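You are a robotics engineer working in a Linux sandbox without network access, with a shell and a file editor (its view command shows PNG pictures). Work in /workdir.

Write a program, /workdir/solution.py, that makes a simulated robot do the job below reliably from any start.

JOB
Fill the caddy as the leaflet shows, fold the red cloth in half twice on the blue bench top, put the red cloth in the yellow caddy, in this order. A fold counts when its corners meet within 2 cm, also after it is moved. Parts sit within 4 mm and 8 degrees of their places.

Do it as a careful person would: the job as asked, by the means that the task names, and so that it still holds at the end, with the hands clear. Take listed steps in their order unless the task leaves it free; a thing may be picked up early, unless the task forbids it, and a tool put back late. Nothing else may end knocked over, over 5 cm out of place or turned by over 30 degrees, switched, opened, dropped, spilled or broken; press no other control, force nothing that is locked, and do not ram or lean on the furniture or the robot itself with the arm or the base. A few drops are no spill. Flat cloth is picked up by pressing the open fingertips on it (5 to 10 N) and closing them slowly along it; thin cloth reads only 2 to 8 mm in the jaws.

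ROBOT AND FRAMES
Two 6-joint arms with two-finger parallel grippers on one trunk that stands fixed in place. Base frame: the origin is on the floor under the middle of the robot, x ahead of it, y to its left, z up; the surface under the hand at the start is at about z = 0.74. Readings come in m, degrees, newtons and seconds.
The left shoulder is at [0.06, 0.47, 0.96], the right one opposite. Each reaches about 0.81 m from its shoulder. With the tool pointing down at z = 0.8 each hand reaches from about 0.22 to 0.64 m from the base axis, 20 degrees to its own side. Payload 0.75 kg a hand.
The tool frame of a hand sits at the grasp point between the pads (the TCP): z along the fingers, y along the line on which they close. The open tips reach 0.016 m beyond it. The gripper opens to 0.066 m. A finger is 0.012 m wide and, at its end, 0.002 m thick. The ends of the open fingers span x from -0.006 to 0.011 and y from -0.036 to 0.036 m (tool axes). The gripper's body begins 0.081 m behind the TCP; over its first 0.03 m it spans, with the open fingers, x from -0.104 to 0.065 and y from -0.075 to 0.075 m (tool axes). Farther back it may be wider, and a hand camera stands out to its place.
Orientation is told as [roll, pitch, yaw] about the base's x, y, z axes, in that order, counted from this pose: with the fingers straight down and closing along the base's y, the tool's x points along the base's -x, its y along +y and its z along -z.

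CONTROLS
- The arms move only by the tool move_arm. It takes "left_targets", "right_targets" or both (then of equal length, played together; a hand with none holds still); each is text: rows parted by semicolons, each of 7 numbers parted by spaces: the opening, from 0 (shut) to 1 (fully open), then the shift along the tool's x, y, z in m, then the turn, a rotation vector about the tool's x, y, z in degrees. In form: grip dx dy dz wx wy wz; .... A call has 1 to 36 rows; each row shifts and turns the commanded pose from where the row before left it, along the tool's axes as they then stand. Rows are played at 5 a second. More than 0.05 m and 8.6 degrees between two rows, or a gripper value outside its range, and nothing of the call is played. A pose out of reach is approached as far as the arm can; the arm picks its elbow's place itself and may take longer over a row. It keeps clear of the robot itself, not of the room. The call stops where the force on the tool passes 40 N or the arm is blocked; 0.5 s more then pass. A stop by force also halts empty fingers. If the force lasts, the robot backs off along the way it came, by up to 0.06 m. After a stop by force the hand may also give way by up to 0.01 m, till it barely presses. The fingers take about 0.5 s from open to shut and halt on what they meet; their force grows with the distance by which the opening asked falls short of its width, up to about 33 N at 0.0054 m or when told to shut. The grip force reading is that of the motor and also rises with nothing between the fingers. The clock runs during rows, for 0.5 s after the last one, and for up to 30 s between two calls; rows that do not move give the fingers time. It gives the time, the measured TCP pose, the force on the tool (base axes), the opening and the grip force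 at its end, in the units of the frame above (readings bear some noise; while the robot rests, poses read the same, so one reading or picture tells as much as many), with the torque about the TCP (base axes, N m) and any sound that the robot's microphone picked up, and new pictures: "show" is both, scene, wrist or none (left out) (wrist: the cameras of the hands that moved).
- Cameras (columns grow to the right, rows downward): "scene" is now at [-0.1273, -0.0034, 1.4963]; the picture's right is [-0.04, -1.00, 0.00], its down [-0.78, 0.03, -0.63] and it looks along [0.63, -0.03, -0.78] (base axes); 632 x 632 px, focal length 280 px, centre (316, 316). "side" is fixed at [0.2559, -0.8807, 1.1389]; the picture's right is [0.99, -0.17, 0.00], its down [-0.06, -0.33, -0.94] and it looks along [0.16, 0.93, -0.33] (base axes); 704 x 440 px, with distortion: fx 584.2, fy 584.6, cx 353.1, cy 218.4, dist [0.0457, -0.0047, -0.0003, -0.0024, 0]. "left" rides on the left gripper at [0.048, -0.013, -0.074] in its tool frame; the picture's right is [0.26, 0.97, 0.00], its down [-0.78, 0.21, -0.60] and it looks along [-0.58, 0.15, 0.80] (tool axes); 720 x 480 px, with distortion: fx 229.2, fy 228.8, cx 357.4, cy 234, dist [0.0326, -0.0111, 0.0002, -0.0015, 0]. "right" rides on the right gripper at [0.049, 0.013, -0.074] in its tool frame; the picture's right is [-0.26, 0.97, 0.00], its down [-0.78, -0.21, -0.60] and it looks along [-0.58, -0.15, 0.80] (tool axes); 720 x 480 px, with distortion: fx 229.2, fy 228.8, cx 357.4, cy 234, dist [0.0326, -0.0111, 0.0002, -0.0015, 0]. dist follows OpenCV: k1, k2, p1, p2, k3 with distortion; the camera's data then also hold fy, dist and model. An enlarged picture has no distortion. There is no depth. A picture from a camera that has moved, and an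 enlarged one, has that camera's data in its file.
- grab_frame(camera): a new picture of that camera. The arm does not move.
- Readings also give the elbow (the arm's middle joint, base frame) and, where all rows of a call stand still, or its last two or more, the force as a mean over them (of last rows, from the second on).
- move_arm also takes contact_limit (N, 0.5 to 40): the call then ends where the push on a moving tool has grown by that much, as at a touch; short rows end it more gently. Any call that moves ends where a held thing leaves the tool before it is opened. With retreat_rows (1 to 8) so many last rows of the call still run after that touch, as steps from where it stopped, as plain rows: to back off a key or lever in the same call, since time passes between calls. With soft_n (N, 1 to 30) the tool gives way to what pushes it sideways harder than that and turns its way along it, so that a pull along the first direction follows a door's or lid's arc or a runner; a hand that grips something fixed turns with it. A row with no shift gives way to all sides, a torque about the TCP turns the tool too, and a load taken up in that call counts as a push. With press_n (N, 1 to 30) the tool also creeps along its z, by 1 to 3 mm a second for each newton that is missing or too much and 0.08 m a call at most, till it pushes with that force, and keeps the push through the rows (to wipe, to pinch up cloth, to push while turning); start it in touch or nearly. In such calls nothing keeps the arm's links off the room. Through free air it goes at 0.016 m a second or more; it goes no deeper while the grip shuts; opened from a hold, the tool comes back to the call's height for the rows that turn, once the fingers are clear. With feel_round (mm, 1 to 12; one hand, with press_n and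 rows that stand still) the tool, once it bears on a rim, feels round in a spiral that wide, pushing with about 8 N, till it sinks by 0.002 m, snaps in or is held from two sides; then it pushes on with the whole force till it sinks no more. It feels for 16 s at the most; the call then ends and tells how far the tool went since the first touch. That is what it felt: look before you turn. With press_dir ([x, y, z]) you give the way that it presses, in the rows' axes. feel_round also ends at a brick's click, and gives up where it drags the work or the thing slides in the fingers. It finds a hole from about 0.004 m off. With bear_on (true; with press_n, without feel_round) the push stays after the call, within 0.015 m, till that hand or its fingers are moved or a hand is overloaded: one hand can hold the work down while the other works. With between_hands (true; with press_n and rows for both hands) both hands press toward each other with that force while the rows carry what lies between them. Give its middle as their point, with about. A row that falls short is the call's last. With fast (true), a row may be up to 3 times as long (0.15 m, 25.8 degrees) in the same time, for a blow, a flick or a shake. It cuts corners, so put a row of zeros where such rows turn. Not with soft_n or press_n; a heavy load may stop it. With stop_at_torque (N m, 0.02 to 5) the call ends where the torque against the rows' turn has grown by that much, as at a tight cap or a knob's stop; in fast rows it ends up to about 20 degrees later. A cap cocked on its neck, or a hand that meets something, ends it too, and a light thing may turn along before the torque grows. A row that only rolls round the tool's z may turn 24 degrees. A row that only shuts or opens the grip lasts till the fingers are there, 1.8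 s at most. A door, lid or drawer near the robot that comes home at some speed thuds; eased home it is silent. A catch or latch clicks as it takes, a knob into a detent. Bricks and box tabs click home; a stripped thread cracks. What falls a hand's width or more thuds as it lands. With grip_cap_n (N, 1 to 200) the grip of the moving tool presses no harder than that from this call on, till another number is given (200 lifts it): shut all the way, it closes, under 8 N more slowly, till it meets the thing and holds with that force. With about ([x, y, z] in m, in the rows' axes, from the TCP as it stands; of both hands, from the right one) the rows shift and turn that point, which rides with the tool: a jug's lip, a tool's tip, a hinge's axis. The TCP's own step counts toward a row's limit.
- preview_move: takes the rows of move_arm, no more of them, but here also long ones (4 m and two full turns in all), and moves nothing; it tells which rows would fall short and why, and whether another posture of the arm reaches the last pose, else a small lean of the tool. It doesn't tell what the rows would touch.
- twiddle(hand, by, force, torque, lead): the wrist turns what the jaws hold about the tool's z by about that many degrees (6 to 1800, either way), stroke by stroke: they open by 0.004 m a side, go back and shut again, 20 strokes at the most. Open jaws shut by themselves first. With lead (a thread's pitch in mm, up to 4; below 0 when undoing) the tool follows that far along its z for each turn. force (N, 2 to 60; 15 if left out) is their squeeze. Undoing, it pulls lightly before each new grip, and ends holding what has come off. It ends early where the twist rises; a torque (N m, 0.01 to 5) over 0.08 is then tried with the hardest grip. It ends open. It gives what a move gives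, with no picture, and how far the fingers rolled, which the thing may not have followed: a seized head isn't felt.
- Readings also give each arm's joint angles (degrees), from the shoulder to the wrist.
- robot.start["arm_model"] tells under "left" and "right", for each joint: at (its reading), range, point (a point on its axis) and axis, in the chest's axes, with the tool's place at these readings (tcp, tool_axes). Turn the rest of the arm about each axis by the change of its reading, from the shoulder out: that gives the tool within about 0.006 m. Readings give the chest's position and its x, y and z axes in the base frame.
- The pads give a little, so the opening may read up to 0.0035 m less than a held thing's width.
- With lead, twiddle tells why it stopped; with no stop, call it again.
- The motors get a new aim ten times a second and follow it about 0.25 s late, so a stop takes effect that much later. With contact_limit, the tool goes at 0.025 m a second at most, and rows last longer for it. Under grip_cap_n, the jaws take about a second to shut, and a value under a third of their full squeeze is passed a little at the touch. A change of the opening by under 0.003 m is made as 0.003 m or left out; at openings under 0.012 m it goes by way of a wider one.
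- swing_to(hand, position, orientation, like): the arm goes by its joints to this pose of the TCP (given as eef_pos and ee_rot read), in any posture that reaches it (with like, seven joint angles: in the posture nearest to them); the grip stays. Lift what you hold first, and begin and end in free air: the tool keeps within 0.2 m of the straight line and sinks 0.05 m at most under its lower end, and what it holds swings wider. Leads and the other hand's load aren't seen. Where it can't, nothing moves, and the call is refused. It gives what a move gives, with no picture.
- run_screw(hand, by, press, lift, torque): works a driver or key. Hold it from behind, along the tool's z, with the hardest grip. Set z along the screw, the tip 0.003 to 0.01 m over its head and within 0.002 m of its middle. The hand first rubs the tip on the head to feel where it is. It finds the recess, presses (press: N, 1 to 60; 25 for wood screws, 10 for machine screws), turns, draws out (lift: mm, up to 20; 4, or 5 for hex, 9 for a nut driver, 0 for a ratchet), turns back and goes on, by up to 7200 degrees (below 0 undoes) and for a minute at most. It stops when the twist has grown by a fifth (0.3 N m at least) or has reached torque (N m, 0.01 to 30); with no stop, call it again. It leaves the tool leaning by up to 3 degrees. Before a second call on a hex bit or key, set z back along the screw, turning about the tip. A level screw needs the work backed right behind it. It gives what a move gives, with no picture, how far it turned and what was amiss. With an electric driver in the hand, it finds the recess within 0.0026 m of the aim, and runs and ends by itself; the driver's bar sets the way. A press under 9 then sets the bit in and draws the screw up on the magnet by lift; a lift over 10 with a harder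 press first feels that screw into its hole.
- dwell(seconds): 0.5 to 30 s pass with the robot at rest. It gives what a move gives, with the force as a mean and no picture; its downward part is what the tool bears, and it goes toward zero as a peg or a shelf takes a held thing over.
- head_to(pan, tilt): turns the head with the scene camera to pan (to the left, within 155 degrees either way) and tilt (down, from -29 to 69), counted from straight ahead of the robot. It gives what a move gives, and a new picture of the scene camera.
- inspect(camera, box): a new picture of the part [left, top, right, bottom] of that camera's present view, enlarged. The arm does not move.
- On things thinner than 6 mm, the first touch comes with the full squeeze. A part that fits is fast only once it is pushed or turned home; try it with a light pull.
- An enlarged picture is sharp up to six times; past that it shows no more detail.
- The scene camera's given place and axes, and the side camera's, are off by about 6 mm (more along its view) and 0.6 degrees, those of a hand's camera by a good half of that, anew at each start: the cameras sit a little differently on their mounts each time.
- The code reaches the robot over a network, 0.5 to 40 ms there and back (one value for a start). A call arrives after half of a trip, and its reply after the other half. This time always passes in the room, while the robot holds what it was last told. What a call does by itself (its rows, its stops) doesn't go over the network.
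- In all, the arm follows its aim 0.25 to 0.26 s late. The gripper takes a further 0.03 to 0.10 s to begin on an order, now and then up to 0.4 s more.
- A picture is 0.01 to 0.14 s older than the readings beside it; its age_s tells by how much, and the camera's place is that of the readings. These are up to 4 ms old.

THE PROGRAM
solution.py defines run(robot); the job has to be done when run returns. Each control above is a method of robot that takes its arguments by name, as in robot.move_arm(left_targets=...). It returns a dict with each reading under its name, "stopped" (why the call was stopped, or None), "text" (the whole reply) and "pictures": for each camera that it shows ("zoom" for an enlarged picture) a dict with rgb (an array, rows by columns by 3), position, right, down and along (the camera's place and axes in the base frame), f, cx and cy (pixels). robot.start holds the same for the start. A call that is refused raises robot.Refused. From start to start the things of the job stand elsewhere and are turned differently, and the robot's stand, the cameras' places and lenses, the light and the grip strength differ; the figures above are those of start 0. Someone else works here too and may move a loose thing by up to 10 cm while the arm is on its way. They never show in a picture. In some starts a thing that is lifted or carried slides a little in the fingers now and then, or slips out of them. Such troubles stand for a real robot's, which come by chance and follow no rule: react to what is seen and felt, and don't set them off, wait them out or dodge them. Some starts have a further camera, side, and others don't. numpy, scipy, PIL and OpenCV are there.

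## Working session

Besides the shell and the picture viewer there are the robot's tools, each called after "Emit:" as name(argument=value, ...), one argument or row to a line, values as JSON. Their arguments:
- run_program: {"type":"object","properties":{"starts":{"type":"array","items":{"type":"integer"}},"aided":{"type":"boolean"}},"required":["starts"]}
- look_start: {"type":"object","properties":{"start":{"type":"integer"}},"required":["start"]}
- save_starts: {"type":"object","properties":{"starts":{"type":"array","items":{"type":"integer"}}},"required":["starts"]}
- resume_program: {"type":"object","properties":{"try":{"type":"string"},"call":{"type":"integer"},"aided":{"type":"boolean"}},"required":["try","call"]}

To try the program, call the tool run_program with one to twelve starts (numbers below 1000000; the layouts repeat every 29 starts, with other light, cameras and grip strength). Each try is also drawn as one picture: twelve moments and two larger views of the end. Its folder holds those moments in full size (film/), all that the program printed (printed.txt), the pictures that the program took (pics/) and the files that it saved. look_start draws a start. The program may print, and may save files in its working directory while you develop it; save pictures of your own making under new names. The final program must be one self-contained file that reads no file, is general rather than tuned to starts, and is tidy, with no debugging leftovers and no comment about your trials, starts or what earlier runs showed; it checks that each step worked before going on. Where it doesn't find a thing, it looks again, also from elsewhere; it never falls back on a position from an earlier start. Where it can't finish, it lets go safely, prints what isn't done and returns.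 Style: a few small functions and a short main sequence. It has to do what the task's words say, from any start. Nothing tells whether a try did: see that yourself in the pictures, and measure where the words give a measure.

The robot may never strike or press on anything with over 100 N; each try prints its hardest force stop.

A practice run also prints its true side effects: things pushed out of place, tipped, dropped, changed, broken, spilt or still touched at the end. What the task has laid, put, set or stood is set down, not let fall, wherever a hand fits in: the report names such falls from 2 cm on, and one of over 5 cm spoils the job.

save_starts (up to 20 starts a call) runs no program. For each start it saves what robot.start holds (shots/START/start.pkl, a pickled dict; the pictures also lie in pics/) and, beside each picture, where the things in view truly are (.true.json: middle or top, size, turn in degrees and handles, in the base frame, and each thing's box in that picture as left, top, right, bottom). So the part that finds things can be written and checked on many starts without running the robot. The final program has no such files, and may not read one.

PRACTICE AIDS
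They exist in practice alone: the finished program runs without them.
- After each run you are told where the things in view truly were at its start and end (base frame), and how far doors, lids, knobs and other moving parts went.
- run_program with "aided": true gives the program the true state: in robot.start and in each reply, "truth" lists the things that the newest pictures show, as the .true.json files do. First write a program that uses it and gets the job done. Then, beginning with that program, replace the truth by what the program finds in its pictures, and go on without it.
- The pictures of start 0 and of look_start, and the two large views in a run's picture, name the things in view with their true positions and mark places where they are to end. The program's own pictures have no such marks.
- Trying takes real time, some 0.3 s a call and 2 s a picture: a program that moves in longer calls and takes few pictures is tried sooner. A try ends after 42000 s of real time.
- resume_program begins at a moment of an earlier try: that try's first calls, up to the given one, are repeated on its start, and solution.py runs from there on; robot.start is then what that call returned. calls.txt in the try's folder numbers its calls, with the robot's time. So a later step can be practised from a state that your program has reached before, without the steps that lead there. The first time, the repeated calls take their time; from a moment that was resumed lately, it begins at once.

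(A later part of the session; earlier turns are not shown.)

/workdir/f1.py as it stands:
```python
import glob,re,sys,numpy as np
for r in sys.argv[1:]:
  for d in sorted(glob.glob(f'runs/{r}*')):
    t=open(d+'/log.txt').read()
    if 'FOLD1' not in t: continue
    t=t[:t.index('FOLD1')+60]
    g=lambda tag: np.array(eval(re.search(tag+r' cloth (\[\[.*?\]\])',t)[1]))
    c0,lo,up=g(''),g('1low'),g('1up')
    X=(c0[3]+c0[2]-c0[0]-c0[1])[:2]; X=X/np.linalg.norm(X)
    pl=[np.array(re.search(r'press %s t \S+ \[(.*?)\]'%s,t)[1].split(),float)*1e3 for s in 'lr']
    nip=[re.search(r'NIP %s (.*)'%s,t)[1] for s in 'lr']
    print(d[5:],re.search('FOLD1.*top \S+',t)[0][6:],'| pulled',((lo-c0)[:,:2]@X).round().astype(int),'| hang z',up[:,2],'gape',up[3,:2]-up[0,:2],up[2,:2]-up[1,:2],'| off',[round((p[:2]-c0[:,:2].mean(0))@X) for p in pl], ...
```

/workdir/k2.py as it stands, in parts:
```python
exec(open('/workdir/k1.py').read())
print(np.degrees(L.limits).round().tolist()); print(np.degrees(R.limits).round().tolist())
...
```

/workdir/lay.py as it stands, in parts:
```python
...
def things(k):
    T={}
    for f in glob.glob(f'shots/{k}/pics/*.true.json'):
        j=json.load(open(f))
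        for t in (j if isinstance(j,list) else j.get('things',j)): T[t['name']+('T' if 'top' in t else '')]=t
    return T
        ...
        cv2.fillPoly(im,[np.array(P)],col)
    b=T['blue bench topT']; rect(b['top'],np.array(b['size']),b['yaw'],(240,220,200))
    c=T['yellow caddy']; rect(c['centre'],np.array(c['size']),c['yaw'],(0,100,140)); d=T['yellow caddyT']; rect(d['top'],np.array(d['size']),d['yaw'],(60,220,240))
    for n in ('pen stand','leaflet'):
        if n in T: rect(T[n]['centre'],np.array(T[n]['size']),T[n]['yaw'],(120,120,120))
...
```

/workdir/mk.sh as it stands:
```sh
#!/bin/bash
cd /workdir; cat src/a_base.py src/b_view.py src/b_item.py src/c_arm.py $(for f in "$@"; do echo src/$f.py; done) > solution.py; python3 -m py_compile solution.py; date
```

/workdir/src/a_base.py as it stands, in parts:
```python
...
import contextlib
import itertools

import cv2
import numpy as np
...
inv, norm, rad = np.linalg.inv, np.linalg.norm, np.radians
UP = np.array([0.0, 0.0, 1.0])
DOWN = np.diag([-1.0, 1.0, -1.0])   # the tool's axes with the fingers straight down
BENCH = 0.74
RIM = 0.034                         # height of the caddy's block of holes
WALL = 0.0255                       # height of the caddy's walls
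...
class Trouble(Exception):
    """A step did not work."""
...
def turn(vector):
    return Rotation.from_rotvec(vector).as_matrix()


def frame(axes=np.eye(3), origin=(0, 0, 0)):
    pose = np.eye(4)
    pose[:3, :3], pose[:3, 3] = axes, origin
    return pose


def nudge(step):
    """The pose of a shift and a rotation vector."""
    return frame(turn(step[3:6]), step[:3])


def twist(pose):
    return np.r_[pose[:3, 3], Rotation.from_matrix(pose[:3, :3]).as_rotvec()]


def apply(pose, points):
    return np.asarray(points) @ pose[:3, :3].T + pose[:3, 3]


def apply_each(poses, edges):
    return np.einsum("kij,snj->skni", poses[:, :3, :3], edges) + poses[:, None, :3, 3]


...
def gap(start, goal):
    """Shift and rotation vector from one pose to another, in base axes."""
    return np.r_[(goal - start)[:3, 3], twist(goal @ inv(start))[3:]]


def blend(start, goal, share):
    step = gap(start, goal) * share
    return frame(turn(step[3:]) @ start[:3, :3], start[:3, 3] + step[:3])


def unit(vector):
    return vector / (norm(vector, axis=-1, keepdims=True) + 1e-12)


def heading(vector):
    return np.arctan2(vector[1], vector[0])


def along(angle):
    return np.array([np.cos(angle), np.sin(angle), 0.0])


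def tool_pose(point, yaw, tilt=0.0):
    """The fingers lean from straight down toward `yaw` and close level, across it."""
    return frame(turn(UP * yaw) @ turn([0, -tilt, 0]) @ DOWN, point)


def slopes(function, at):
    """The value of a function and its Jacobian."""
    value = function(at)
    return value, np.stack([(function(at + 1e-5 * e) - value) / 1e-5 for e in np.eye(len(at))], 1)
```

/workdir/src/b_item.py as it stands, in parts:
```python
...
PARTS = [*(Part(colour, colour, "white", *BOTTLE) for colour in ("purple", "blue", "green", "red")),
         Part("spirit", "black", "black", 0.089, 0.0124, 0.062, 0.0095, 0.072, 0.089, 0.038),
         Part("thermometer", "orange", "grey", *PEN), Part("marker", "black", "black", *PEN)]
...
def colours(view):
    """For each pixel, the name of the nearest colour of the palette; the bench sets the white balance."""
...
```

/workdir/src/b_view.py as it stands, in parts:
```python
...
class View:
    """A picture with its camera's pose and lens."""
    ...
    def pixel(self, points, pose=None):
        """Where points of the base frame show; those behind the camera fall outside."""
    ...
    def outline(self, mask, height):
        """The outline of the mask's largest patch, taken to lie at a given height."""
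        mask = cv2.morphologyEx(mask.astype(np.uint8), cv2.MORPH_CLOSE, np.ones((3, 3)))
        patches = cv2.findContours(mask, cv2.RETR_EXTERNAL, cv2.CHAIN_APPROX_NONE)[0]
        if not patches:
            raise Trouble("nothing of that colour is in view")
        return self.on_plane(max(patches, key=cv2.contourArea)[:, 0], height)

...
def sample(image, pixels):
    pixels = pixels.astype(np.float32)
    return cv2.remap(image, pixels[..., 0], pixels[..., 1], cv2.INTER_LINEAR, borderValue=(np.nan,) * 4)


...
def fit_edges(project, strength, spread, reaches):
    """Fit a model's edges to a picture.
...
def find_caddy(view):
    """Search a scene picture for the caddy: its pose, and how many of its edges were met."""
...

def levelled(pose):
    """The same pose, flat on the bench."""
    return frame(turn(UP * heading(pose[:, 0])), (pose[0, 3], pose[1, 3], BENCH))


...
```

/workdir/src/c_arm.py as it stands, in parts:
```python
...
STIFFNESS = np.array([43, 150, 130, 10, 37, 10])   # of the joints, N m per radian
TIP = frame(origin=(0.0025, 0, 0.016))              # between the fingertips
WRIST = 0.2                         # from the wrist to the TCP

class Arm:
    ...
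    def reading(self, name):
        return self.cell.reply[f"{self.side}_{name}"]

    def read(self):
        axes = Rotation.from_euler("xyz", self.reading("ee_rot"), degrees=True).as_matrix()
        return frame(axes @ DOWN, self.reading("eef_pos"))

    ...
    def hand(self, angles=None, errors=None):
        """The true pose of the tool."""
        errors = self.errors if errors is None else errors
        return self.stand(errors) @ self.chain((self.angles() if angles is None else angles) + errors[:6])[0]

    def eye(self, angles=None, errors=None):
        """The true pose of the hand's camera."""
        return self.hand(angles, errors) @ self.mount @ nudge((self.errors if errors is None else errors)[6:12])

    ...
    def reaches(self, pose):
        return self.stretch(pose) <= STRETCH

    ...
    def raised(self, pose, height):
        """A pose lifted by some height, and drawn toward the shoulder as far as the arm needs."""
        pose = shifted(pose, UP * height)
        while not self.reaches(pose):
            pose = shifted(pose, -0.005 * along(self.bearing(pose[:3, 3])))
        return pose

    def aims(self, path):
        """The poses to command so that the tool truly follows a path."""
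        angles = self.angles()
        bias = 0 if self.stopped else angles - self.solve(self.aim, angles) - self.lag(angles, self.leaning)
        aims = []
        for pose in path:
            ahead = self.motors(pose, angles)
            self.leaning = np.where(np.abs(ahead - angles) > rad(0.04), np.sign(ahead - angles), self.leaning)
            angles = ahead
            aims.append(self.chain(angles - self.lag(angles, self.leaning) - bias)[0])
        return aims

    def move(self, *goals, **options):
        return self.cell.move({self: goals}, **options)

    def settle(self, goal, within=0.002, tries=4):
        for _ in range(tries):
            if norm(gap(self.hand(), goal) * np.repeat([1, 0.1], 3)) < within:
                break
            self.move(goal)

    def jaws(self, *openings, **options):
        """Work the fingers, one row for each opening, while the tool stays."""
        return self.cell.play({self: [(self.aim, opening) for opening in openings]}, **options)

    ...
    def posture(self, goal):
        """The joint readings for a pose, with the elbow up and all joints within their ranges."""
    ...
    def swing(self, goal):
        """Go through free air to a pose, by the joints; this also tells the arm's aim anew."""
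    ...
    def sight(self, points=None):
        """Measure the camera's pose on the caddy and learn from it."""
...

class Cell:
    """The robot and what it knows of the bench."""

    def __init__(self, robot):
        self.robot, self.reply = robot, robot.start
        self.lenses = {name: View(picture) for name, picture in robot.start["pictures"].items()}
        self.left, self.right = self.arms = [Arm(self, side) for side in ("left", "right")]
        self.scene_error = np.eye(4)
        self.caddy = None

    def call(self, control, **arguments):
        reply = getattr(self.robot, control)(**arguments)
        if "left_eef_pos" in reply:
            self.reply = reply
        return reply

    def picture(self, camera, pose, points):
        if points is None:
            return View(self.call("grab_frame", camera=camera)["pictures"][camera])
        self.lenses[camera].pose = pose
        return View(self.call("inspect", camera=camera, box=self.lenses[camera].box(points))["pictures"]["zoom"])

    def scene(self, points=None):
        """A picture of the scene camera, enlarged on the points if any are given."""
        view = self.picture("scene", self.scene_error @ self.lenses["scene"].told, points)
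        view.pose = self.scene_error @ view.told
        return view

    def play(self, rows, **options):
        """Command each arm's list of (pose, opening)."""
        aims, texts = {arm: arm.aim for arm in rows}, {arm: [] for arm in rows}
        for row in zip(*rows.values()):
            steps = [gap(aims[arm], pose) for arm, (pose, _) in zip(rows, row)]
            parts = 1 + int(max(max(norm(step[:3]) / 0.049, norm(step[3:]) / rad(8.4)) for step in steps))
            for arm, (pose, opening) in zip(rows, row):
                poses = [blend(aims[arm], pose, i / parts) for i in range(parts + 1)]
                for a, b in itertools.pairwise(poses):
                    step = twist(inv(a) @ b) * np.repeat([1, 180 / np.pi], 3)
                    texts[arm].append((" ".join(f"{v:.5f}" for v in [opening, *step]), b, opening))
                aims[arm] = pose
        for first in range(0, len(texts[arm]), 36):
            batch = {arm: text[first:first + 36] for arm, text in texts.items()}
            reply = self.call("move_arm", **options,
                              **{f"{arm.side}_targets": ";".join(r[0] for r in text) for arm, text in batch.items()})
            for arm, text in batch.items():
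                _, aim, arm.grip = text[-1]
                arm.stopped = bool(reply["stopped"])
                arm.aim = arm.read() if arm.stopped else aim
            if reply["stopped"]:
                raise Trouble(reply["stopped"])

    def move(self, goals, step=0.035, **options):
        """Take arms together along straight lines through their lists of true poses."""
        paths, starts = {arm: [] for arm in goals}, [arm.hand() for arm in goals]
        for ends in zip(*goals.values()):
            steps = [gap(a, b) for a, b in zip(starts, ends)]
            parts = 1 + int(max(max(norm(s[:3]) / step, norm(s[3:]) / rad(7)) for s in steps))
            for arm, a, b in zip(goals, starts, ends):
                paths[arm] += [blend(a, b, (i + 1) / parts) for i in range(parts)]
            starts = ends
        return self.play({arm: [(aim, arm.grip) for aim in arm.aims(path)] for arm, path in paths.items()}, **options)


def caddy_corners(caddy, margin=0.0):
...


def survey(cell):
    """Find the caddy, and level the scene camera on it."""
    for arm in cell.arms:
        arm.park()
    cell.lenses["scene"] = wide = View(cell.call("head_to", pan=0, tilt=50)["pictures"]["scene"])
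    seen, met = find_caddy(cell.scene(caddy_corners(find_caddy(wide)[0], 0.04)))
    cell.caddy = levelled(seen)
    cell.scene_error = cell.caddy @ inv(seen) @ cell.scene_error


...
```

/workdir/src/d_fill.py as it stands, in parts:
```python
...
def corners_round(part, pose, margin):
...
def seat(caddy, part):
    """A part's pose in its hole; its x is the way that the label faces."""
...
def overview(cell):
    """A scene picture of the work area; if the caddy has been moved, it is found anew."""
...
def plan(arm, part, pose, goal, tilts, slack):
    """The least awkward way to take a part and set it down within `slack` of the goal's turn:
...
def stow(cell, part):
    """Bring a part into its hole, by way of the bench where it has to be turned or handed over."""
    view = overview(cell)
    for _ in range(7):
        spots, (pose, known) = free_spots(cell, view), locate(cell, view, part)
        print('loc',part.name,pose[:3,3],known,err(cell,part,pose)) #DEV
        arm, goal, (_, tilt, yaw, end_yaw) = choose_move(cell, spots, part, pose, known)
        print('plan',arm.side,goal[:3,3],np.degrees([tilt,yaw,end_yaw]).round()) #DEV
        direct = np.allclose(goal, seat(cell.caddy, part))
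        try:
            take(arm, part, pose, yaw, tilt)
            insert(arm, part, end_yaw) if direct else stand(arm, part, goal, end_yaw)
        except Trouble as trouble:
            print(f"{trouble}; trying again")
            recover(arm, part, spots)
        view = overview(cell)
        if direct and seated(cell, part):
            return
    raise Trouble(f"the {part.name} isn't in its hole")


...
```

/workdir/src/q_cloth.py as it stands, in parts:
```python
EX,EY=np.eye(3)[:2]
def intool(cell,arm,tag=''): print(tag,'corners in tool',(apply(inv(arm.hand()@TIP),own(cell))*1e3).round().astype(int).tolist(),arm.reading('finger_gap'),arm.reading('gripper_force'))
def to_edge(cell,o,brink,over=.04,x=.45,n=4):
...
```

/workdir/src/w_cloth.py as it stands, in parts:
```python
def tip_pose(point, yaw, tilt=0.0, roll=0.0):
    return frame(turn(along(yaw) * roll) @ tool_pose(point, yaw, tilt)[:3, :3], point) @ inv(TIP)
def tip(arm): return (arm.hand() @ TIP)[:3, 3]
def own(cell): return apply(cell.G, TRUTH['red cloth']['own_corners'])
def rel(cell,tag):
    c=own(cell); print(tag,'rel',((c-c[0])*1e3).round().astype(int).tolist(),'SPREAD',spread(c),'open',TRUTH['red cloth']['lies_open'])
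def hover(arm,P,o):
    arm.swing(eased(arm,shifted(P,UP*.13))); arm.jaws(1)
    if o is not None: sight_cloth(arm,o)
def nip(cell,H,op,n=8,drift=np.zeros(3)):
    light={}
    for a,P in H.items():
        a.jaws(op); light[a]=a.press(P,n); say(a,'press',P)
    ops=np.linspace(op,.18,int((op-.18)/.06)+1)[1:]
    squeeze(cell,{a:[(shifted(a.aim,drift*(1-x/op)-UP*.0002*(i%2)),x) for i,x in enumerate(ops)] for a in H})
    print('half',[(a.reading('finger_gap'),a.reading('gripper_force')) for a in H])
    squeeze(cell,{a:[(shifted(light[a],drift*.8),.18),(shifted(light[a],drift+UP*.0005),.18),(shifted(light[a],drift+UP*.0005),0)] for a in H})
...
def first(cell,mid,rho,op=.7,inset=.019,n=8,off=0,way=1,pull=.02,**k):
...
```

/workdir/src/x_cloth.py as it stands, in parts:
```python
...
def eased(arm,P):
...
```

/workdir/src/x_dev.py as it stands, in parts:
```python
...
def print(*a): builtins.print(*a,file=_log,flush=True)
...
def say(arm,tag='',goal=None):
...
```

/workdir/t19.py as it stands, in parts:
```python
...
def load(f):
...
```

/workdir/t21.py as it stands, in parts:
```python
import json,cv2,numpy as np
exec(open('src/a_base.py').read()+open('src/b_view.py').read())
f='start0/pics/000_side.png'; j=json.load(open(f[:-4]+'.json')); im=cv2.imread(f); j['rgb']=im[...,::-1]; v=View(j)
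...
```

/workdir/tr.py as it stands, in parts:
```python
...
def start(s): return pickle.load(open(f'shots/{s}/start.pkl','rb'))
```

```bash
cd /workdir && python3 f1.py 03 040 2>/dev/null | sed 's/  */ /g' | cut -c1-200; python3 - <<'E'
from lay import *
for k in (0,3,5,12,16,21,23):
    c=np.array(things(k)['red cloth']['own_corners'])[:,:2]*1e3
    n=np.linalg.norm; print(k,[round(n(c[i]-c[j])) for i,j in ((0,1),(1,2),(2,3),(3,0),(0,2),(1,3))],things(k)['red cloth'].get('size'),things(k)['red cloth'].get('top_z'))
E
```

```text
0 [382, 299, 381, 298, 492, 477] None 0.743
3 [383, 298, 381, 299, 492, 477] None 0.743
5 [383, 299, 382, 299, 493, 478] None 0.743
12 [382, 299, 382, 299, 492, 478] None 0.743
16 [382, 298, 381, 299, 492, 478] None 0.743
21 [382, 299, 381, 299, 492, 477] None 0.743
23 [382, 298, 382, 299, 492, 478] None 0.743
```

```bash
cd /workdir && for r in 034 035 036 037 038 039 040 041; do for d in runs/$r*; do [ -f $d/log.txt ] && grep -q FOLD1 $d/log.txt && echo "$(basename $d) $(grep -m1 FOLD1 $d/log.txt | cut -c1-40) | $(grep -m1 '1up cloth' $d/log.txt| cut -c10-95) | $(grep -m2 NIP $d/log.txt | cut -c5-16 | tr '\n' ' ')"; done; done; python3 f1.py 036 2>&1 | tail -3
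```

```text
034_start22 FOLD1 dx 58 10 dy -2 1 top 0.759 0.53 |  [[367, 354, 31], [206, 11, 54], [216, 7, 53], [398, 338, 81]] 0.937 0.11 | l 0 0.0018 2 r 0 0.0023 3 
034_start23 FOLD1 dx 4 12 dy -17 -10 top 0.759 0.53 |  [[354, 365, 43], [216, 14, 50], [218, 1, 53], [349, 341, 39]] 0.936 0.1 | l 5 0.0029 5 r 5 0.0026 2 
034_start28 FOLD1 dx 9 10 dy -12 -10 top 0.762 0.53 |  [[371, 373, 42], [228, 23, 39], [227, 10, 45], [374, 356, 42]] 0.928 0.09 | l 5 0.0039 5 r 5 0.0031 2 
036_start12 FOLD1 dx 6 7 dy -14 -7 top 0.758 0.53 |  [[294, 386, 45], [306, 6, 47], [309, -2, 50], [302, 366, 41]] 0.934 0.09 | l 2 0.003 3. r 2 0.0026 2 
036_start16 FOLD1 dx 2 8 dy -12 -7 top 0.756 0.53 |  [[287, 395, 57], [285, 14, 46], [297, 7, 49], [308, 385, 48]] 0.931 0.1 | l 0 0.0021 2 r 0 0.0024 2 
036_start21 FOLD1 dx -1 10 dy -17 -8 top 0.759 0.52 |  [[297, 391, 57], [299, 15, 48], [309, 1, 52], [310, 367, 42]] 0.932 0.12 | l 1 0.0019 3 r 1 0.0026 3 
036_start22 FOLD1 dx 5 6 dy -11 -4 top 0.757 0.53 |  [[306, 374, 34], [314, -2, 45], [317, -11, 51], [318, 359, 33]] 0.931 0.08 | l 2 0.0024 9 r 2 0.003 5. 
036_start23 FOLD1 dx 5 8 dy -14 -8 top 0.758 0.53 |  [[292, 392, 44], [302, 10, 44], [304, 1, 47], [301, 370, 39]] 0.931 0.08 | l 2 0.0026 2 r 2 0.0029 4 
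036_start28 FOLD1 dx 3 10 dy -13 -9 top 0.759 0.53 |  [[307, 378, 36], [299, 2, 40], [304, -8, 44], [309, 361, 34]] 0.927 0.09 | l 2 0.0027 4 r 2 0.0027 1 
037_start16 FOLD1 dx 16 -3 dy -13 -16 top 0.767 0.53 |  [[473, 427, 60], [478, 48, 37], [478, 34, 43], [497, 413, 49]] 0.929 0.12 | l 3 0.0021 2 r 3 0.0028 4 
037_start22 FOLD1 dx 2 0 dy -7 -5 top 0.759 0.53 |  [[488, 398, 36], [471, 18, 46], [493, 13, 48], [493, 387, 38]] 0.93 0.1 | l 3 0.0029 3 r 3 0.0023 2 
037_start28 FOLD1 dx 7 2 dy -12 -11 top 0.759 0.55 |  [[486, 408, 46], [469, 27, 47], [488, 18, 48], [488, 391, 43]] 0.931 0.09 | l 3 0.0031 3 r 3 0.0026 2 
038_start12 FOLD1 dx 4 4 dy -13 -9 top 0.759 0.52 |  [[496, 397, 45], [483, 19, 48], [500, 13, 45], [502, 376, 42]] 0.932 0.1 | l 1 0.0026 2 r 1 0.0026 2 
038_start16 FOLD1 dx 6 -2 dy -14 -13 top 0.759 0.52 |  [[494, 404, 52], [479, 27, 52], [498, 19, 53], [508, 393, 48]] 0.935 0.12 | l 1 0.0024 2 r 1 0.0024 2 
038_start21 FOLD1 dx 7 1 dy -16 -10 top 0.759 0.53 |  [[484, 399, 47], [481, 20, 45], [503, 14, 44], [502, 374, 42]] 0.931 0.1 | l 1 0.0026 3 r 1 0.0026 3 
038_start22 FOLD1 dx 0 2 dy -6 -2 top 0.762 0.48 |  [[495, 395, 53], [486, 17, 46], [508, 18, 51], [509, 376, 63]] 0.93 0.14 | l 1 0.0024 3 r 1 0.0024 3 
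038_start23 FOLD1 dx 7 2 dy -14 -10 top 0.759 0.52 |  [[497, 400, 49], [483, 22, 45], [505, 15, 43], [499, 377, 44]] 0.932 0.11 | l 1 0.0026 2 r 1 0.0026 2 
038_start28 FOLD1 dx 6 1 dy -9 -4 top 0.765 0.51 |  [[500, 397, 48], [486, 20, 54], [495, 12, 58], [512, 377, 45]] 0.937 0.13 | l 1 0.002 22 r 1 0.0026 2 
039_start12 FOLD1 dx 9 1 dy -16 -12 top 0.759 0.52 |  [[486, 381, 49], [496, 2, 49], [500, -5, 48], [488, 356, 40]] 0.933 0.11 | l 1 0.0026 2 r 1 0.0026 2 
039_start14 FOLD1 dx -10 16 dy -27 -9 top 0.759 0.52 |  [[275, 326, 76], [273, -53, 42], [282, -68, 47], [303, 295, 43]] 0.929 0.16 | l 1 0.002 25 r 1 0.0023 2 
039_start16 FOLD1 dx 34 1 dy -17 -18 top 0.758 0.57 |  [[494, 393, 58], [504, 13, 46], [508, 2, 52], [511, 380, 50]] 0.933 0.15 | l 1 0.0021 2 r 1 0.0018 2 
039_start19 FOLD1 dx 9 1 dy -17 -10 top 0.759 0.54 |  [[494, 380, 45], [477, 2, 41], [492, -6, 40], [505, 357, 41]] 0.928 0.1 | l 1 0.0026 2 r 1 0.0026 2 
039_start21 FOLD1 dx 14 9 dy -11 -5 top 0.759 0.52 |  [[275, 322, 48], [275, -58, 43], [284, -66, 46], [293, 298, 42]] 0.929 0.11 | l 1 0.0026 3 r 1 0.0026 3 
039_start22 FOLD1 dx -5 3 dy -2 0 top 0.763 0.48 |  [[494, 373, 49], [495, -1, 48], [511, -3, 52], [514, 362, 66]] 0.932 0.14 | l 1 0.0024 2 r 1 0.0025 3 
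039_start23 FOLD1 dx 6 8 dy -14 -9 top 0.758 0.53 |  [[279, 318, 44], [278, -61, 45], [283, -72, 47], [291, 298, 41]] 0.93 0.08 | l 0 0.0026 2 r 0 0.0026 2 
040_start12 FOLD1 dx 6 2 dy -14 -10 top 0.759 0.52 |  [[491, 411, 47], [471, 33, 49], [497, 26, 46], [498, 389, 42]] 0.932 0.1 | l 1 0.0026 2 r 1 0.0026 2 
040_start16 FOLD1 dx 29 3 dy 31 1 top 0.77 0.48 |  [[424, 364, 62], [475, 38, 52], [499, 40, 53], [499, 392, 64]] 0.935 0.15 | l 0 0.0021 2 r 0 0.0021 2 
040_start19 FOLD1 dx 8 3 dy -4 -21 top 0.764 0.49 |  [[265, 417, 81], [264, 42, 50], [281, 26, 51], [299, 396, 50]] 0.931 0.17 | l 1 0.0018 2 r 1 0.0026 2 
040_start21 FOLD1 dx -15 2 dy -23 -20 top 0.76 0.52 |  [[266, 422, 80], [267, 47, 50], [281, 30, 51], [300, 391, 47]] 0.932 0.17 | l 1 0.0019 3 r 1 0.0026 3 
040_start22 FOLD1 dx 73 64 dy -14 -47 top 0.758 0.61 |  [[485, 409, 76], [481, 52, 46], [503, 24, 48], [501, 374, 42]] 0.931 0.18 | l 1 0.002 29 r 1 0.0025 3 
040_start23 FOLD1 dx 4 8 dy -18 -8 top 0.758 0.53 |  [[281, 409, 45], [273, 33, 47], [280, 20, 49], [284, 388, 42]] 0.932 0.1 | l 1 0.0026 2 r 1 0.0026 2 
036_start22 dx 5 6 dy -11 -4 top 0.757 | pulled [ 44  15 -34 -18] | hang z [34 45 51 33] gape [ 12 -15] [ 3 -9] | off [0, 5] stops 0
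036_start23 dx 5 8 dy -14 -8 top 0.758 | pulled [ 25  27 -27 -29] | hang z [44 44 47 39] gape [  9 -22] [ 2 -9] | off [-3, 4] stops 1
036_start28 dx 3 10 dy -13 -9 top 0.759 | pulled [ 32  21 -32 -20] | hang z [36 40 44 34] gape [  2 -17] [  5 -10] | off [-6, 5] stops 0
```

```bash
cd /workdir && cat k1.py | cut -c1-220; grep -n "survey\|park()" src/d_fill.py | head; ls runs/067_start23/pics | tail -12; grep -E "^(haul|wall|hauled|caddy|STOP)" runs/067_start23/log.txt | cut -c1-130 | head -40
```

```text
import pickle,types,os
os.chdir('/tmp')
exec(''.join(open(f'/workdir/src/{n}.py').read() for n in 'a_base b_view b_item c_arm x_cloth w_cloth'.split()))
np.set_printoptions(precision=3,suppress=True,linewidth=170)
cell=Cell(types.SimpleNamespace(start=pickle.load(open('/workdir/shots/23/start.pkl','rb'))))
L,R=cell.arms
def post(a,P):
    try: return np.degrees(a.posture(P)).round().astype(int).tolist(),round(a.stretch(P),2)
    except Trouble as t: return str(t)[:22],round(a.stretch(P),2)
28:        arm.park()
34:        survey(cell)
56:        arm.park()
658_zoom.json
658_zoom.png
662_scene.json
662_scene.png
663_zoom.json
663_zoom.png
666_right.json
666_right.png
672_zoom.json
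672_zoom.png
674_zoom.json
674_zoom.png
caddy [0.452, -0.36, 0.745] 12.0 [-2.9  0.6  0.   0.   0.   0.4] [('pu', [0, 0, 0]), ('bl', [0, 0, 1]), ('gr', [0, 0, 0]), ('re', 
haul 38 [-0.037 -0.122  0.028] [0. 0.]
wall r t 614.7 [ 0.476 -0.469  0.766] [-2.7  0.6 -2.4  0.   0.5 -0.2] F [-0.4, -0.3, 6.0] gap 0.0037 22.9
hauled r t 617.8 [ 0.498 -0.448  0.77 ] [ 2.9 -2.9  1.9 -0.  -0.4 -3. ] F [-9.3, -2.2, 0.5] gap 0.0082 22.7
caddy [0.426, -0.356, 0.747] 37.0 [ 48.1  22.9   0.    0.    0.  -22.2] [('pu', [0, 0, 0]), ('bl', [0, 0, 1]), ('gr', [2, 0, 0]), 
hauled r t 621.0 [ 0.527 -0.305  0.766] [-1.9 -0.2 -2.   0.1  0.3 -0.4] F [4.0, -0.2, 3.6] gap 0.0088 22.5
caddy [0.398, -0.34, 0.745] 107.0 [-10.4  49.1   0.    0.    0.  -21.1] [('pu', [-1, -1, 1]), ('bl', [-1, 0, 1]), ('gr', [-1, 1, 0
hauled r t 624.0 [ 0.503 -0.226  0.766] [-3.   3.3 -1.9 -0.3  0.3  1.9] F [-14.7, -5.8, -1.0] gap 0.01 22.8
caddy [0.432, -0.344, 0.745] 156.0 [-47.9  29.7   0.    0.    0.  -22.2] [('pu', [1, 1, 0]), ('bl', [0, 1, 1]), ('gr', [0, 1, 0]),
caddy [0.432, -0.344, 0.745] 156.0 [-0.3  0.4  0.   0.   0.   0.1] [('pu', [1, 1, 0]), ('bl', [0, 1, 1]), ('gr', [-1, 1, 0]), ('re
haul 7 [-0.128  0.073  0.028] [90.  0.]
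wall r t 641.6 [ 0.502 -0.441  0.768] [-0.8 -1.2  0.   0.1 -0.4 -0.5] F [-3.7, 0.2, 5.8] gap 0.0037 22.7
hauled r t 642.5 [ 0.545 -0.436  0.768] [-0.3  1.4  0.3 -0.1  0.2 -0.2] F [-15.9, -0.2, 3.5] gap 0.0037 23.2
caddy [0.461, -0.348, 0.745] 163.0 [-0.4  2.9  0.   0.   0.  -0.3] [('pu', [0, 0, 0]), ('bl', [0, 0, 1]), ('gr', [0, 0, 0]), ('re'
hauled r t 643.6 [ 0.587 -0.433  0.768] [ 0.2 -0.5  0.2  0.2  0.  -0.7] F [-20.8, -0.4, 8.3] gap 0.0037 22.9
caddy [0.492, -0.354, 0.745] 170.0 [ 1.9  3.1  0.   0.   0.  -0.8] [('pu', [1, -1, 1]), ('bl', [0, -1, 1]), ('gr', [-1, -1, 0]), (
hauled r t 644.5 [ 0.624 -0.428  0.768] [-0.9 -1.4  0.4 -0.1 -0.  -0.3] F [-23.5, -1.4, 7.2] gap 0.0039 22.9
caddy [0.518, -0.361, 0.745] 177.0 [-0.4  2.4  0.   0.   0.  -1.2] [('pu', [0, 1, 0]), ('bl', [-1, 1, 1]), ('gr', [-1, 1, 0]), ('r
caddy [0.519, -0.361, 0.745] 177.0 [-1.4  1.6  0.   0.   0.  -0.2] [('pu', [1, 1, 0]), ('bl', [0, 1, 1]), ('gr', [0, 1, 0]), ('re'
haul 27 [-0.128 -0.064  0.031] [-90.  30.]
wall r t 661.5 [ 0.63  -0.291  0.766] [-3.6  1.3 -5.4  0.1  0.8  0.3] F [-12.8, -3.3, 5.2] gap 0.0037 23.0
hauled r t 663.9 [ 0.552 -0.348  0.769] [-1.3 -0.6 -2.2 -0.4 -0.4  1.6] F [14.0, 0.0, -8.1] gap 0.006 23.2
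caddy [0.429, -0.397, 0.747] 166.0 [  1.3 -27.9   0.    0.    0.   11.2] [('pu', [1, 1, 2]), ('bl', [0, 1, 1]), ('gr', [0, 0, 0]),
hauled r t 666.4 [ 0.498 -0.463  0.772] [-1.4 -0.4  0.8 -0.5 -0.1  0.6] F [9.3, -2.5, -7.3] gap 0.0099 23.3
caddy [0.379, -0.424, 0.749] 122.0 [-36.4 -37.8   0.    0.    0.   20. ] [('pu', [2, -1, 2]), ('bl', [0, -1, 1]), ('gr', [0, 0, 0]
hauled r t 668.0 [ 0.464 -0.483  0.771] [72.   9.2 -0.5  0.2  0.5 30.5] F [8.7, -4.6, -7.6] gap 0.0107 23.5
caddy [0.361, -0.42, 0.748] 108.0 [-48.2 -30.9   0.    0.    0.   51.5] [('pu', [2, -1, 1]), ('bl', [1, -1, 1]), ('gr', [2, -1, 0]
caddy [0.364, -0.412, 0.745] 110.0 [-0.9  0.7  0.   0.   0.  -0.5] [('pu', [3, 1, 1]), ('bl', [2, 0, 1]), ('gr', [2, 0, 0]), ('re'
haul 33 [-0.083 -0.122  0.028] [0. 0.]
wall r t 685.0 [ 0.506 -0.409  0.765] [-1.4  0.1 -2.7  0.   0.1  0.3] F [-0.7, 0.4, 7.2] gap 0.0037 23.0
hauled r t 687.8 [ 0.421 -0.503  0.765] [-1.2  1.3 -3.2 -0.2  0.5  3.2] F [9.9, -0.5, -7.4] gap 0.0094 23.0
caddy [0.31, -0.424, 0.745] 72.0 [-62.9 -24.7   0.    0.    0.   25.4] [('pu', [1, -1, 1]), ('bl', [0, -1, 1]), ('gr', [1, 0, 0]),
hauled r t 690.8 [ 0.331 -0.416  0.767] [ 1.4 -1.5 -0.9  0.1 -0.  -2.2] F [-7.5, -2.6, -2.5] gap 0.007 23.1
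caddy [0.349, -0.297, 0.747] 11.0 [-25.9  13.    0.    0.    0.   10.8] [('pu', [0, -1, 1]), ('bl', [0, -2, 1]), ('gr', [0, -1, 0]
hauled r t 693.5 [ 0.34  -0.224  0.772] [ 2.2 -2.2  4.1  0.1 -0.  -2.4] F [-6.9, -9.0, 0.4] gap 0.0048 23.2
caddy [0.397, -0.124, 0.75] -7.0 [ 15.3 -15.2   0.    0.    0.   -7.2] [('pu', [-3, 1, 2]), ('bl', [-2, 1, 2]), ('gr', [-1, 1, 1])
caddy [0.397, -0.124, 0.745] -8.0 [-0.9  0.1  0.   0.   0.  -0.4] [('pu', [0, -2, 1]), ('bl', [-1, -2, 1]), ('gr', [0, -1, 0]), ('
haul 3 [-0.128 -0.068  0.028] [90.  0.]
wall r t 711.1 [ 0.3   -0.166  0.766] [-0.3 -0.5 -2.1 -0.2  0.3 -0.4] F [-3.1, -3.8, 5.0] gap 0.0037 23.1
hauled r t 711.9 [ 0.299 -0.168  0.766] [ 2.8 -1.2 -1.9 -0.2  0.  -1.6] F [7.9, 7.6, -7.9] gap 0.0041 22.7
```

```bash
cd /workdir && cp -r src src_old && python3 - <<'E'
import re
p='src/a_base.py'; s=open(p).read()
s=s.replace("import itertools\n","import itertools\nimport re\n")
s=s.replace('''BENCH = 0.74
''','''TIP = np.array([[1, 0, 0, 0.0025], [0, 1, 0, 0], [0, 0, 1, 0.016], [0, 0, 0, 1]])   # between the fingertips
BENCH = 0.74
''')
s=s.replace('''def slopes(''','''def tip_pose(point, yaw, tilt=0.0, roll=0.0):
    """The same with the fingertips at the point, and rolled about the level line along `yaw`."""
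    return frame(turn(along(yaw) * roll) @ tool_pose(point, yaw, tilt)[:3, :3], point) @ inv(TIP)


def leaned(pose, spin):
    """A tool's pose turned about its fingertips."""
    tips = pose @ TIP
    return frame(turn(spin) @ tips[:3, :3], tips[:3, 3]) @ inv(TIP)


def on_bench(point, yaw=0.0):
    return frame(turn(UP * yaw), (point[0], point[1], BENCH))


def slopes(''')
open(p,'w').write(s)

p='src/b_view.py'; s=open(p).read()
s=s[:s.index('def levelled')]+'''# ---------------------------------------------------------------- the cloth and the bench

def redness(rgb):
    """About 0.6 on the cloth; below 0.2 on the bench, the caddy and wood."""
    red, green, blue = np.moveaxis(rgb, -1, 0)
    return (red - green - np.abs(green - blue)) / (red + 20)


class Cloth:
    """The cloth as a picture shows it. Its corners go near left, near right, far right, far left."""

    def __init__(self, view, height=BENCH + 0.002):
        self.outline = view.outline(redness(view.rgb) > 0.2, height)
        angle = rad((cv2.minAreaRect(self.outline[:, :2].astype(np.float32))[2] + 45) % 90 - 45)
        self.corners = np.array([self.outline[np.argmax(self.outline @ along(angle + way))]
                                 for way in rad([135, 225, 315, 45])])
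        self.middle = self.corners.mean(0)
        self.leftward = unit(self.corners[0] - self.corners[1])
        self.ahead = np.cross(self.leftward, UP)
        self.width = norm(self.corners[0] - self.corners[1])
        self.depth = norm(self.corners[[3, 2]] - self.corners[[0, 1]], axis=1).max()

    def rim(self, point, way):
        """Where the outline is met from a point within it, along a way."""
        offsets = self.outline - point
        ahead = offsets[(np.abs(offsets @ np.cross(UP, way)) < 0.02) & (offsets @ way > 0)] @ way
        if not len(ahead):
            raise Trouble("the cloth is out of shape")
        return point + way * np.median(ahead)

    def corner(self, which):
        """A corner of the box that holds all the layers there."""
        ways = np.array([self.ahead, self.leftward])
        ways *= np.sign(ways @ (self.corners[which] - self.middle))[:, None]
        near = self.outline[norm(self.outline - self.corners[which], axis=1) < 0.04]
        return np.percentile(near @ ways.T, 92, axis=0) @ ways + UP * BENCH

    def fit(self, view):
        """The camera pose from which the outline looks as it does, its information, and the edges met."""
        red, edges = redness(view.rgb), np.stack([self.outline[:-12:8], self.outline[12::8]])

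        def strength(pixels):
            rows = sample(red, pixels)
            return (rows[:, :-4] - rows[:, 4:]) / 0.1 * (sample(view.rgb.max(2), pixels)[:, 4:] > 70)

        x, information, met = fit_edges(lambda x: view.pixel(edges, view.pose @ nudge(x)),
                                        strength, np.repeat([0.008, 0.015], 3), (24, 12, 6, 4))
        return view.pose @ nudge(x), information, met


def find_brink(view, xs, ys):
    """Which of the ys is the bench's left edge, where its blue gives way to the pale wall beyond."""
    rgb = sample(view.rgb, view.pixel(np.stack(np.broadcast_arrays(xs[:, None], ys, BENCH), -1)))
    inner, outer = rgb[:, :-8] + 1, rgb[:, 8:] + 1
    steps = np.log(outer[..., 0] / inner[..., 0])
    fading = np.log(inner[..., 2] / outer[..., 2]) + steps
    steps = np.where((inner[..., 2] > 1.2 * inner[..., 0]) & (inner[..., 2] > 70) & (fading > 0.1), steps, 0)
    score = np.convolve(np.nan_to_num(steps).clip(0).mean(0), np.ones(5) / 5, "same")
    if score.max() < 0.03:
        raise Trouble("the bench's edge isn't in view")
    return ys[4 + score.argmax()]
'''
open(p,'w').write(s)

p='src/c_arm.py'; s=open(p).read()
s=s.replace("TIP = frame(origin=(0.0025, 0, 0.016))              # between the fingertips\n","")
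s=s.replace("cell.caddy = levelled(seen)","cell.caddy = on_bench(seen[:3, 3], heading(seen[:, 0]))")
s=s.replace('''    def eye(self, angles''','''    def tip(self):
        return (self.hand() @ TIP)[:3, 3]

    def eye(self, angles''')
s=s.replace('''    def aims(self, path):''','''    def eased(self, pose):
        """A pose leaned about its fingertips as far as the arm needs to reach it."""
        axis = unit(np.cross(pose[:3, 2], pose[:3, 3] - self.shoulder))
        for angle in rad(np.arange(70)):
            if self.reaches(leaned(pose, axis * angle)):
                return leaned(pose, axis * angle)
        raise Trouble(f"the {self.side} hand can't reach {pose[:3, 3].round(2)}")

    def aims(self, path):''')
a=s.index('    def play(self'); b=s.index('    def move(self, goals')
s=s[:a]+'''    def play(self, rows, **options):
        """Command each arm's list of (pose, opening). Cloth that gathers in the fingers can end a call
        as if it had left them; then the rest is played anew."""
        for _ in range(20):
            rows = short_rows(rows)
            count = min(36, *map(len, rows.values()))
            reply = self.call("move_arm", **options,
                              **{f"{arm.side}_targets": row_text(arm.aim, rows[arm][:count]) for arm in rows})
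            stop = reply["stopped"]
            for arm in rows:
                aim, arm.grip = rows[arm][count - 1]
                arm.aim, arm.stopped = arm.read() if stop else aim, bool(stop)
            if stop and ("left the tool" not in stop or any(arm.held is not None for arm in rows)):
                raise Trouble(stop)
            done = min(int(re.search(r"\\d+", stop)[0]), count) - 1 if stop else count
            rows = {arm: todo[done:] for arm, todo in rows.items()}
            if not all(rows.values()):
                return
        raise Trouble("the cloth keeps slipping")

'''+s[b:]
s=s.replace('''class Cell:
''','''def short_rows(rows):
    """Each arm's list of (pose, opening), with long steps cut into those that a call allows."""
    short, aims = {arm: [] for arm in rows}, [arm.aim for arm in rows]
    for row in zip(*rows.values()):
        steps = [gap(aim, pose) for aim, (pose, _) in zip(aims, row)]
        parts = 1 + int(max(max(norm(step[:3]) / 0.049, norm(step[3:]) / rad(8.4)) for step in steps))
        for arm, aim, (pose, opening) in zip(rows, aims, row):
            short[arm] += [(blend(aim, pose, (i + 1) / parts), opening) for i in range(parts)]
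        aims = [pose for pose, _ in row]
    return short


def row_text(aim, rows):
    steps = [twist(inv(a) @ b) * np.repeat([1, 180 / np.pi], 3) for a, b in itertools.pairwise([aim, *(pose for pose, _ in rows)])]
    return ";".join(" ".join(f"{value:.5f}" for value in [opening, *step]) for step, (_, opening) in zip(steps, rows))


class Cell:
''')
s=s.replace('''    def play(self, rows''','''    def turn_head(self, pan):
        """Turn the scene camera, which keeps the error of its mount. Gives its picture."""
        before, view = self.lenses["scene"].told, View(self.call("head_to", pan=pan, tilt=50)["pictures"]["scene"])
        self.scene_error = view.told @ inv(before) @ self.scene_error @ before @ inv(view.told)
        self.lenses["scene"], view.pose = view, self.scene_error @ view.told
        return view

    def play(self, rows''')
s=s.replace('''    cell.lenses["scene"] = wide = View(cell.call("head_to", pan=0, tilt=50)["pictures"]["scene"])
    seen, met = find_caddy(cell.scene(caddy_corners(find_caddy(wide)[0], 0.04)))''','''    seen, met = find_caddy(cell.scene(caddy_corners(find_caddy(cell.turn_head(0))[0], 0.04)))''')
open(p,'w').write(s)
E
cat > src/e_haul.py <<'E'
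# ---------------------------------------------------------------- sliding the caddy

BERTH = on_bench((0.4, -0.16))      # where the left hand reaches the caddy's bay, clear of the parts
PIVOT = frame(origin=(0.06, 0, 0))  # the filled caddy turns most readily about this point
WALL_GRIPS = np.array([             # in the caddy's frame; none leans over the parts or comes near the cloth's corners
    tip_pose((x, y, 0.013 + 0.008 * np.sin(tilt)), yaw, tilt)
    for x, y, yaws, tilts in [(-0.128, -0.08, (90, -90), (0, 15, 30)), (-0.128, 0.01, (90, -90), (0, 15, 30)),
                              (-0.085, -0.122, (0,), (0, 15, 30)), (-0.085, -0.122, (180,), (0,)),
                              (-0.03, -0.122, (0,), (0, 15, 30)), (-0.04, 0.122, (0,), (0, 15, 30))]
    for yaw in rad(yaws) for tilt in rad(tilts)])


def find_clutter(cell):
    """Points of the bench that something other than the filled caddy covers."""
    view = overview(cell)
    covered = np.float32(colours(view) != "bench")
    own = [caddy_corners(cell.caddy, 0.008), *(corners_round(part, seat(cell.caddy, part), 0.005) for part in PARTS)]
    for points in own:
        cv2.fillConvexPoly(covered, cv2.convexHull(view.pixel(points).astype(np.int32)), 0)
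    points = np.array(list(itertools.product(np.arange(0.18, 0.76, 0.01), np.arange(-0.8, 0.3, 0.01), [BENCH])))
    return points[sample(cv2.blur(covered, (5, 5)), view.pixel(points)[None])[0] > 0.6]


def routes(start, goal):
    """Ways for the caddy, as poses a short step apart: its pivot goes by a third place, and it turns on the way."""
    (first, last), yaw = ((pose @ PIVOT)[:2, 3] for pose in (start, goal)), heading(start[:, 0])
    spin = heading((inv(start) @ goal)[:, 0])
    places = [first, last, *itertools.product((0.42, 0.46, 0.5), (min(first[1], last[1]) - 0.04, (first[1] + last[1]) / 2))]
    for spin, via, share in itertools.product([spin] + [spin - 2 * np.pi * np.sign(spin)] * (abs(spin) > 2.4), places, (0, 0.5, 1)):
        stops, steps = np.array([[*first, yaw], [*via, yaw + spin * share], [*last, yaw + spin]]), []
        for a, b in itertools.pairwise(stops):
            steps += list(np.linspace(a, b, int(np.ceil(norm((b - a) / [0.02, 0.02, rad(7)]))), endpoint=False))
        yield np.array([on_bench(step, step[2]) @ inv(PIVOT) for step in steps + [stops[-1]]])


def grip_costs(arm, route):
    """For each step of a route and each wall grip: how hard it wrings the fingers; inf where the arm can't follow."""
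    hands = route[:, None] @ WALL_GRIPS
    points, wrists = hands[..., :3, 3], hands[..., :3, 3] - WRIST * hands[..., :3, 2]
    stretch, outward = norm(wrists - arm.shoulder, axis=-1), unit((wrists - arm.shoulder)[..., :2])
    lean, spin = ((hands[..., :2, 2] * outward).sum(-1), np.cross(hands[..., :3, 1], UP)[..., :2])
    fine = ((0.22 + 0.5 * lean < stretch) & (stretch < 0.575) & ((spin * outward).sum(-1) > np.cos(rad(150)))
            & (np.minimum(points, (points + wrists) / 2)[..., 0] > 0.29))
    weights = apply_each(route, np.array([[[0.04, 0, 0]]]))[0, :, 0]
    shifts, turns = np.diff(weights, axis=0), np.diff(np.unwrap([heading(pose[:, 0]) for pose in route]))
    lengths = np.hypot(norm(shifts, axis=1), 0.1 * turns)[:, None]
    torques = 0.1 ** 2 * turns[:, None] + np.cross(weights[1:, None] - points[1:], shifts[:, None])[..., 2]
    return np.where(fine[1:] & fine[:-1], lengths * (1 + np.abs(lean[1:]) + (torques / lengths / 0.08) ** 4), np.inf)


def plan_haul(arm, route, clutter):
    """The cost of a route with its best grips, the first of these, and the part of the route that it serves."""
    totals, lasts = np.zeros(len(WALL_GRIPS)), np.zeros(len(WALL_GRIPS), int)
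    for costs in grip_costs(arm, route)[::-1]:
        change = totals > totals.min() + 0.5
        totals, lasts = costs + np.where(change, totals.min() + 0.5, totals), np.where(change, 1, lasts + 1)
    swept = (np.abs(apply_each(inv(route), clutter[None])[0, ..., :2]) < 0.145).all(-1).any(0)
    return totals.min() + 0.05 * swept.sum(), WALL_GRIPS[totals.argmin()], route[:lasts[totals.argmin()] + 1]


def haul(cell, goal, clutter):
    """Slide the caddy to a pose by its wall."""
    arm = cell.right
    for _ in range(7):
        if norm(gap(cell.caddy, goal) / np.repeat([0.02, rad(10)], 3)) < 1:
            return
        cost, grip, route = min((plan_haul(arm, route, clutter) for route in routes(cell.caddy, goal)), key=lambda plan: plan[0])
        print('haul',round(cost,2),len(route),grip[:3,3],np.degrees([heading(grip[:,1])-np.pi/2,np.arccos(-grip[2,2])]).round(),route[-1][:2,3],round(np.degrees(heading(route[-1][:,0])))) #DEV
        if cost == np.inf:
            break
        try:
            slide_by_wall(arm, route @ grip)
        except Trouble as trouble:
            print(f"{trouble}; trying again")
        arm.jaws(0.2, 0.3)
        arm.move(arm.raised(arm.hand(), 0.04), arm.raised(arm.hand(), 0.15), step=0.02)
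        survey(cell)
        caddy_truth(cell,route[-1]) #DEV
    raise Trouble("the caddy doesn't slide to its place")


def slide_by_wall(arm, hands):
    """Pinch the caddy's wall with the first of these poses and go through the others."""
    arm.swing(arm.raised(hands[0], 0.16))
    arm.jaws(0.3)
    before = arm.hand()
    if arm.sight() is None or norm(gap(before, arm.hand())[:3]) > 0.02:
        raise Trouble("the caddy isn't where it was")
    arm.move(arm.raised(hands[0], 0.04))
    arm.settle(arm.raised(hands[0], 0.025), 0.003)
    arm.move(hands[0], step=0.01)
    arm.jaws(0, 0, grip_cap_n=200)
    say(arm,'wall',hands[0]) #DEV
    if not 0.002 < arm.reading("finger_gap") < 0.009:
        raise Trouble("the fingers missed the caddy's wall")
    arm.move(*hands[1:], hands[-1])
    say(arm,'hauled',hands[-1]) #DEV


E
cat > k1.py <<'E'
import pickle,types,os
os.chdir('/tmp')
exec(''.join(open(f'/workdir/src/{n}.py').read() for n in 'a_base b_view b_item c_arm d_fill e_haul'.split()))
np.set_printoptions(precision=3,suppress=True,linewidth=170)
cell=Cell(types.SimpleNamespace(start=pickle.load(open('/workdir/shots/23/start.pkl','rb'))))
L,R=cell.arms
def post(a,P):
    try: return np.degrees(a.posture(P)).round().astype(int).tolist(),round(a.stretch(P),2)
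    except Trouble as t: return str(t)[:22],round(a.stretch(P),2)
E
cat > t1.py <<'E'
from lay import things
TT=[things(k) for k in range(29)]
exec(open('/workdir/k1.py').read())
import time
print(np.degrees(R.limits).round())
for k,T in enumerate(TT):
    c=T['yellow caddy']; home=on_bench(c['centre'],rad(c['yaw'])); s=T['pen stand']; b=T['blue bench topT']
    cl=apply(on_bench(s['centre'],rad(s['yaw'])),list(itertools.product(np.arange(-.5,.51,.01/s['size'][0])*s['size'][0],np.arange(-.5,.51,.01/s['size'][1])*s['size'][1],[0])))
    g=np.array(list(itertools.product(np.arange(0.18, 0.76, 0.01), np.arange(-0.8, 0.3, 0.01), [BENCH]))); cl=np.r_[cl,g[(g[:,0]<b['top'][0]-.35)|(g[:,1]<b['top'][1]-.615)]]
    out=[]; t=time.time()
    for a,z in ((home,BERTH),(BERTH,home)):
        o=[]
        for i in range(6):
            if norm(gap(a,z)/np.repeat([0.02, rad(10)], 3))<1: break
            cost,grip,route=min((plan_haul(R,r,cl) for r in routes(a,z)),key=lambda p:p[0]); a=route[-1]
            bad=[p for h in route@grip for p in [post(R,h)] if isinstance(p[0],str) or p[0][4]<17]
            sw=(np.abs(apply_each(inv(route), cl[None])[0, ..., :2]) < 0.13).all(-1).any(0).sum()
            o.append(f"{cost:.1f}/{len(route)}"+(f' BAD{bad[0]}' if bad else '')+(f' sw{sw}' if sw else ''))
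        out.append(o)
    print(k,c['yaw'],out,round(time.time()-t,1))
E
python3 t1.py
```

```text
[[-175.  175.]
 [-104.   70.]
 [   2.  178.]
 [-175.  175.]
 [-105.  126.]
 [-175.  175.]]Traceback (most recent call last):
  File "/workdir/t1.py", line 15, in <module>
    cost,grip,route=min((plan_haul(R,r,cl) for r in routes(a,z)),key=lambda p:p[0]); a=route[-1]
                    ~~~^^^^^^^^^^^^^^^^^^^^^^^^^^^^^^^^^^^^^^^^^^^^^^^^^^^^^^^^^^^^
  File "/workdir/t1.py", line 15, in <genexpr>
    cost,grip,route=min((plan_haul(R,r,cl) for r in routes(a,z)),key=lambda p:p[0]); a=route[-1]
                                                    ~~~~~~^^^^^
  File "<string>", line 1120, in routes
TypeError: can't multiply sequence by non-int of type 'numpy.bool'
```

```bash
cd /workdir && python3 - <<'E'
p='src/e_haul.py'; s=open(p).read()
s=s.replace('''    for spin, via, share in itertools.product([spin] + [spin - 2 * np.pi * np.sign(spin)] * (abs(spin) > 2.4), places, (0, 0.5, 1)):
''','''    spins = [spin] if abs(spin) < rad(140) else [spin, spin - 2 * np.pi * np.sign(spin)]
    for spin, via, share in itertools.product(spins, places, (0, 0.5, 1)):
''')
open(p,'w').write(s)
E
python3 t1.py | tail -29
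```

```text
[[-175.  175.]
 [-104.   70.]
 [   2.  178.]
 [-175.  175.]
 [-105.  126.]
 [-175.  175.]]
0 -90.0 [['0.5/22'], ['0.5/22']] 1.1
1 -163.0 [['inf/7 BAD("the right hand can\'t r", np.float64(0.65))', '1.0/8', '0.3/18'], ["inf/25 BAD('the right arm has no p', np.float64(0.6))"]] 3.3
2 104.0 [['0.8/17'], ['0.8/17']] 0.6Traceback (most recent call last):
  File "/workdir/t1.py", line 7, in <module>
    c=T['yellow caddy']; home=on_bench(c['centre'],rad(c['yaw'])); s=T['pen stand']; b=T['blue bench topT']
                                                                     ~^^^^^^^^^^^^^
KeyError: 'pen stand'
```

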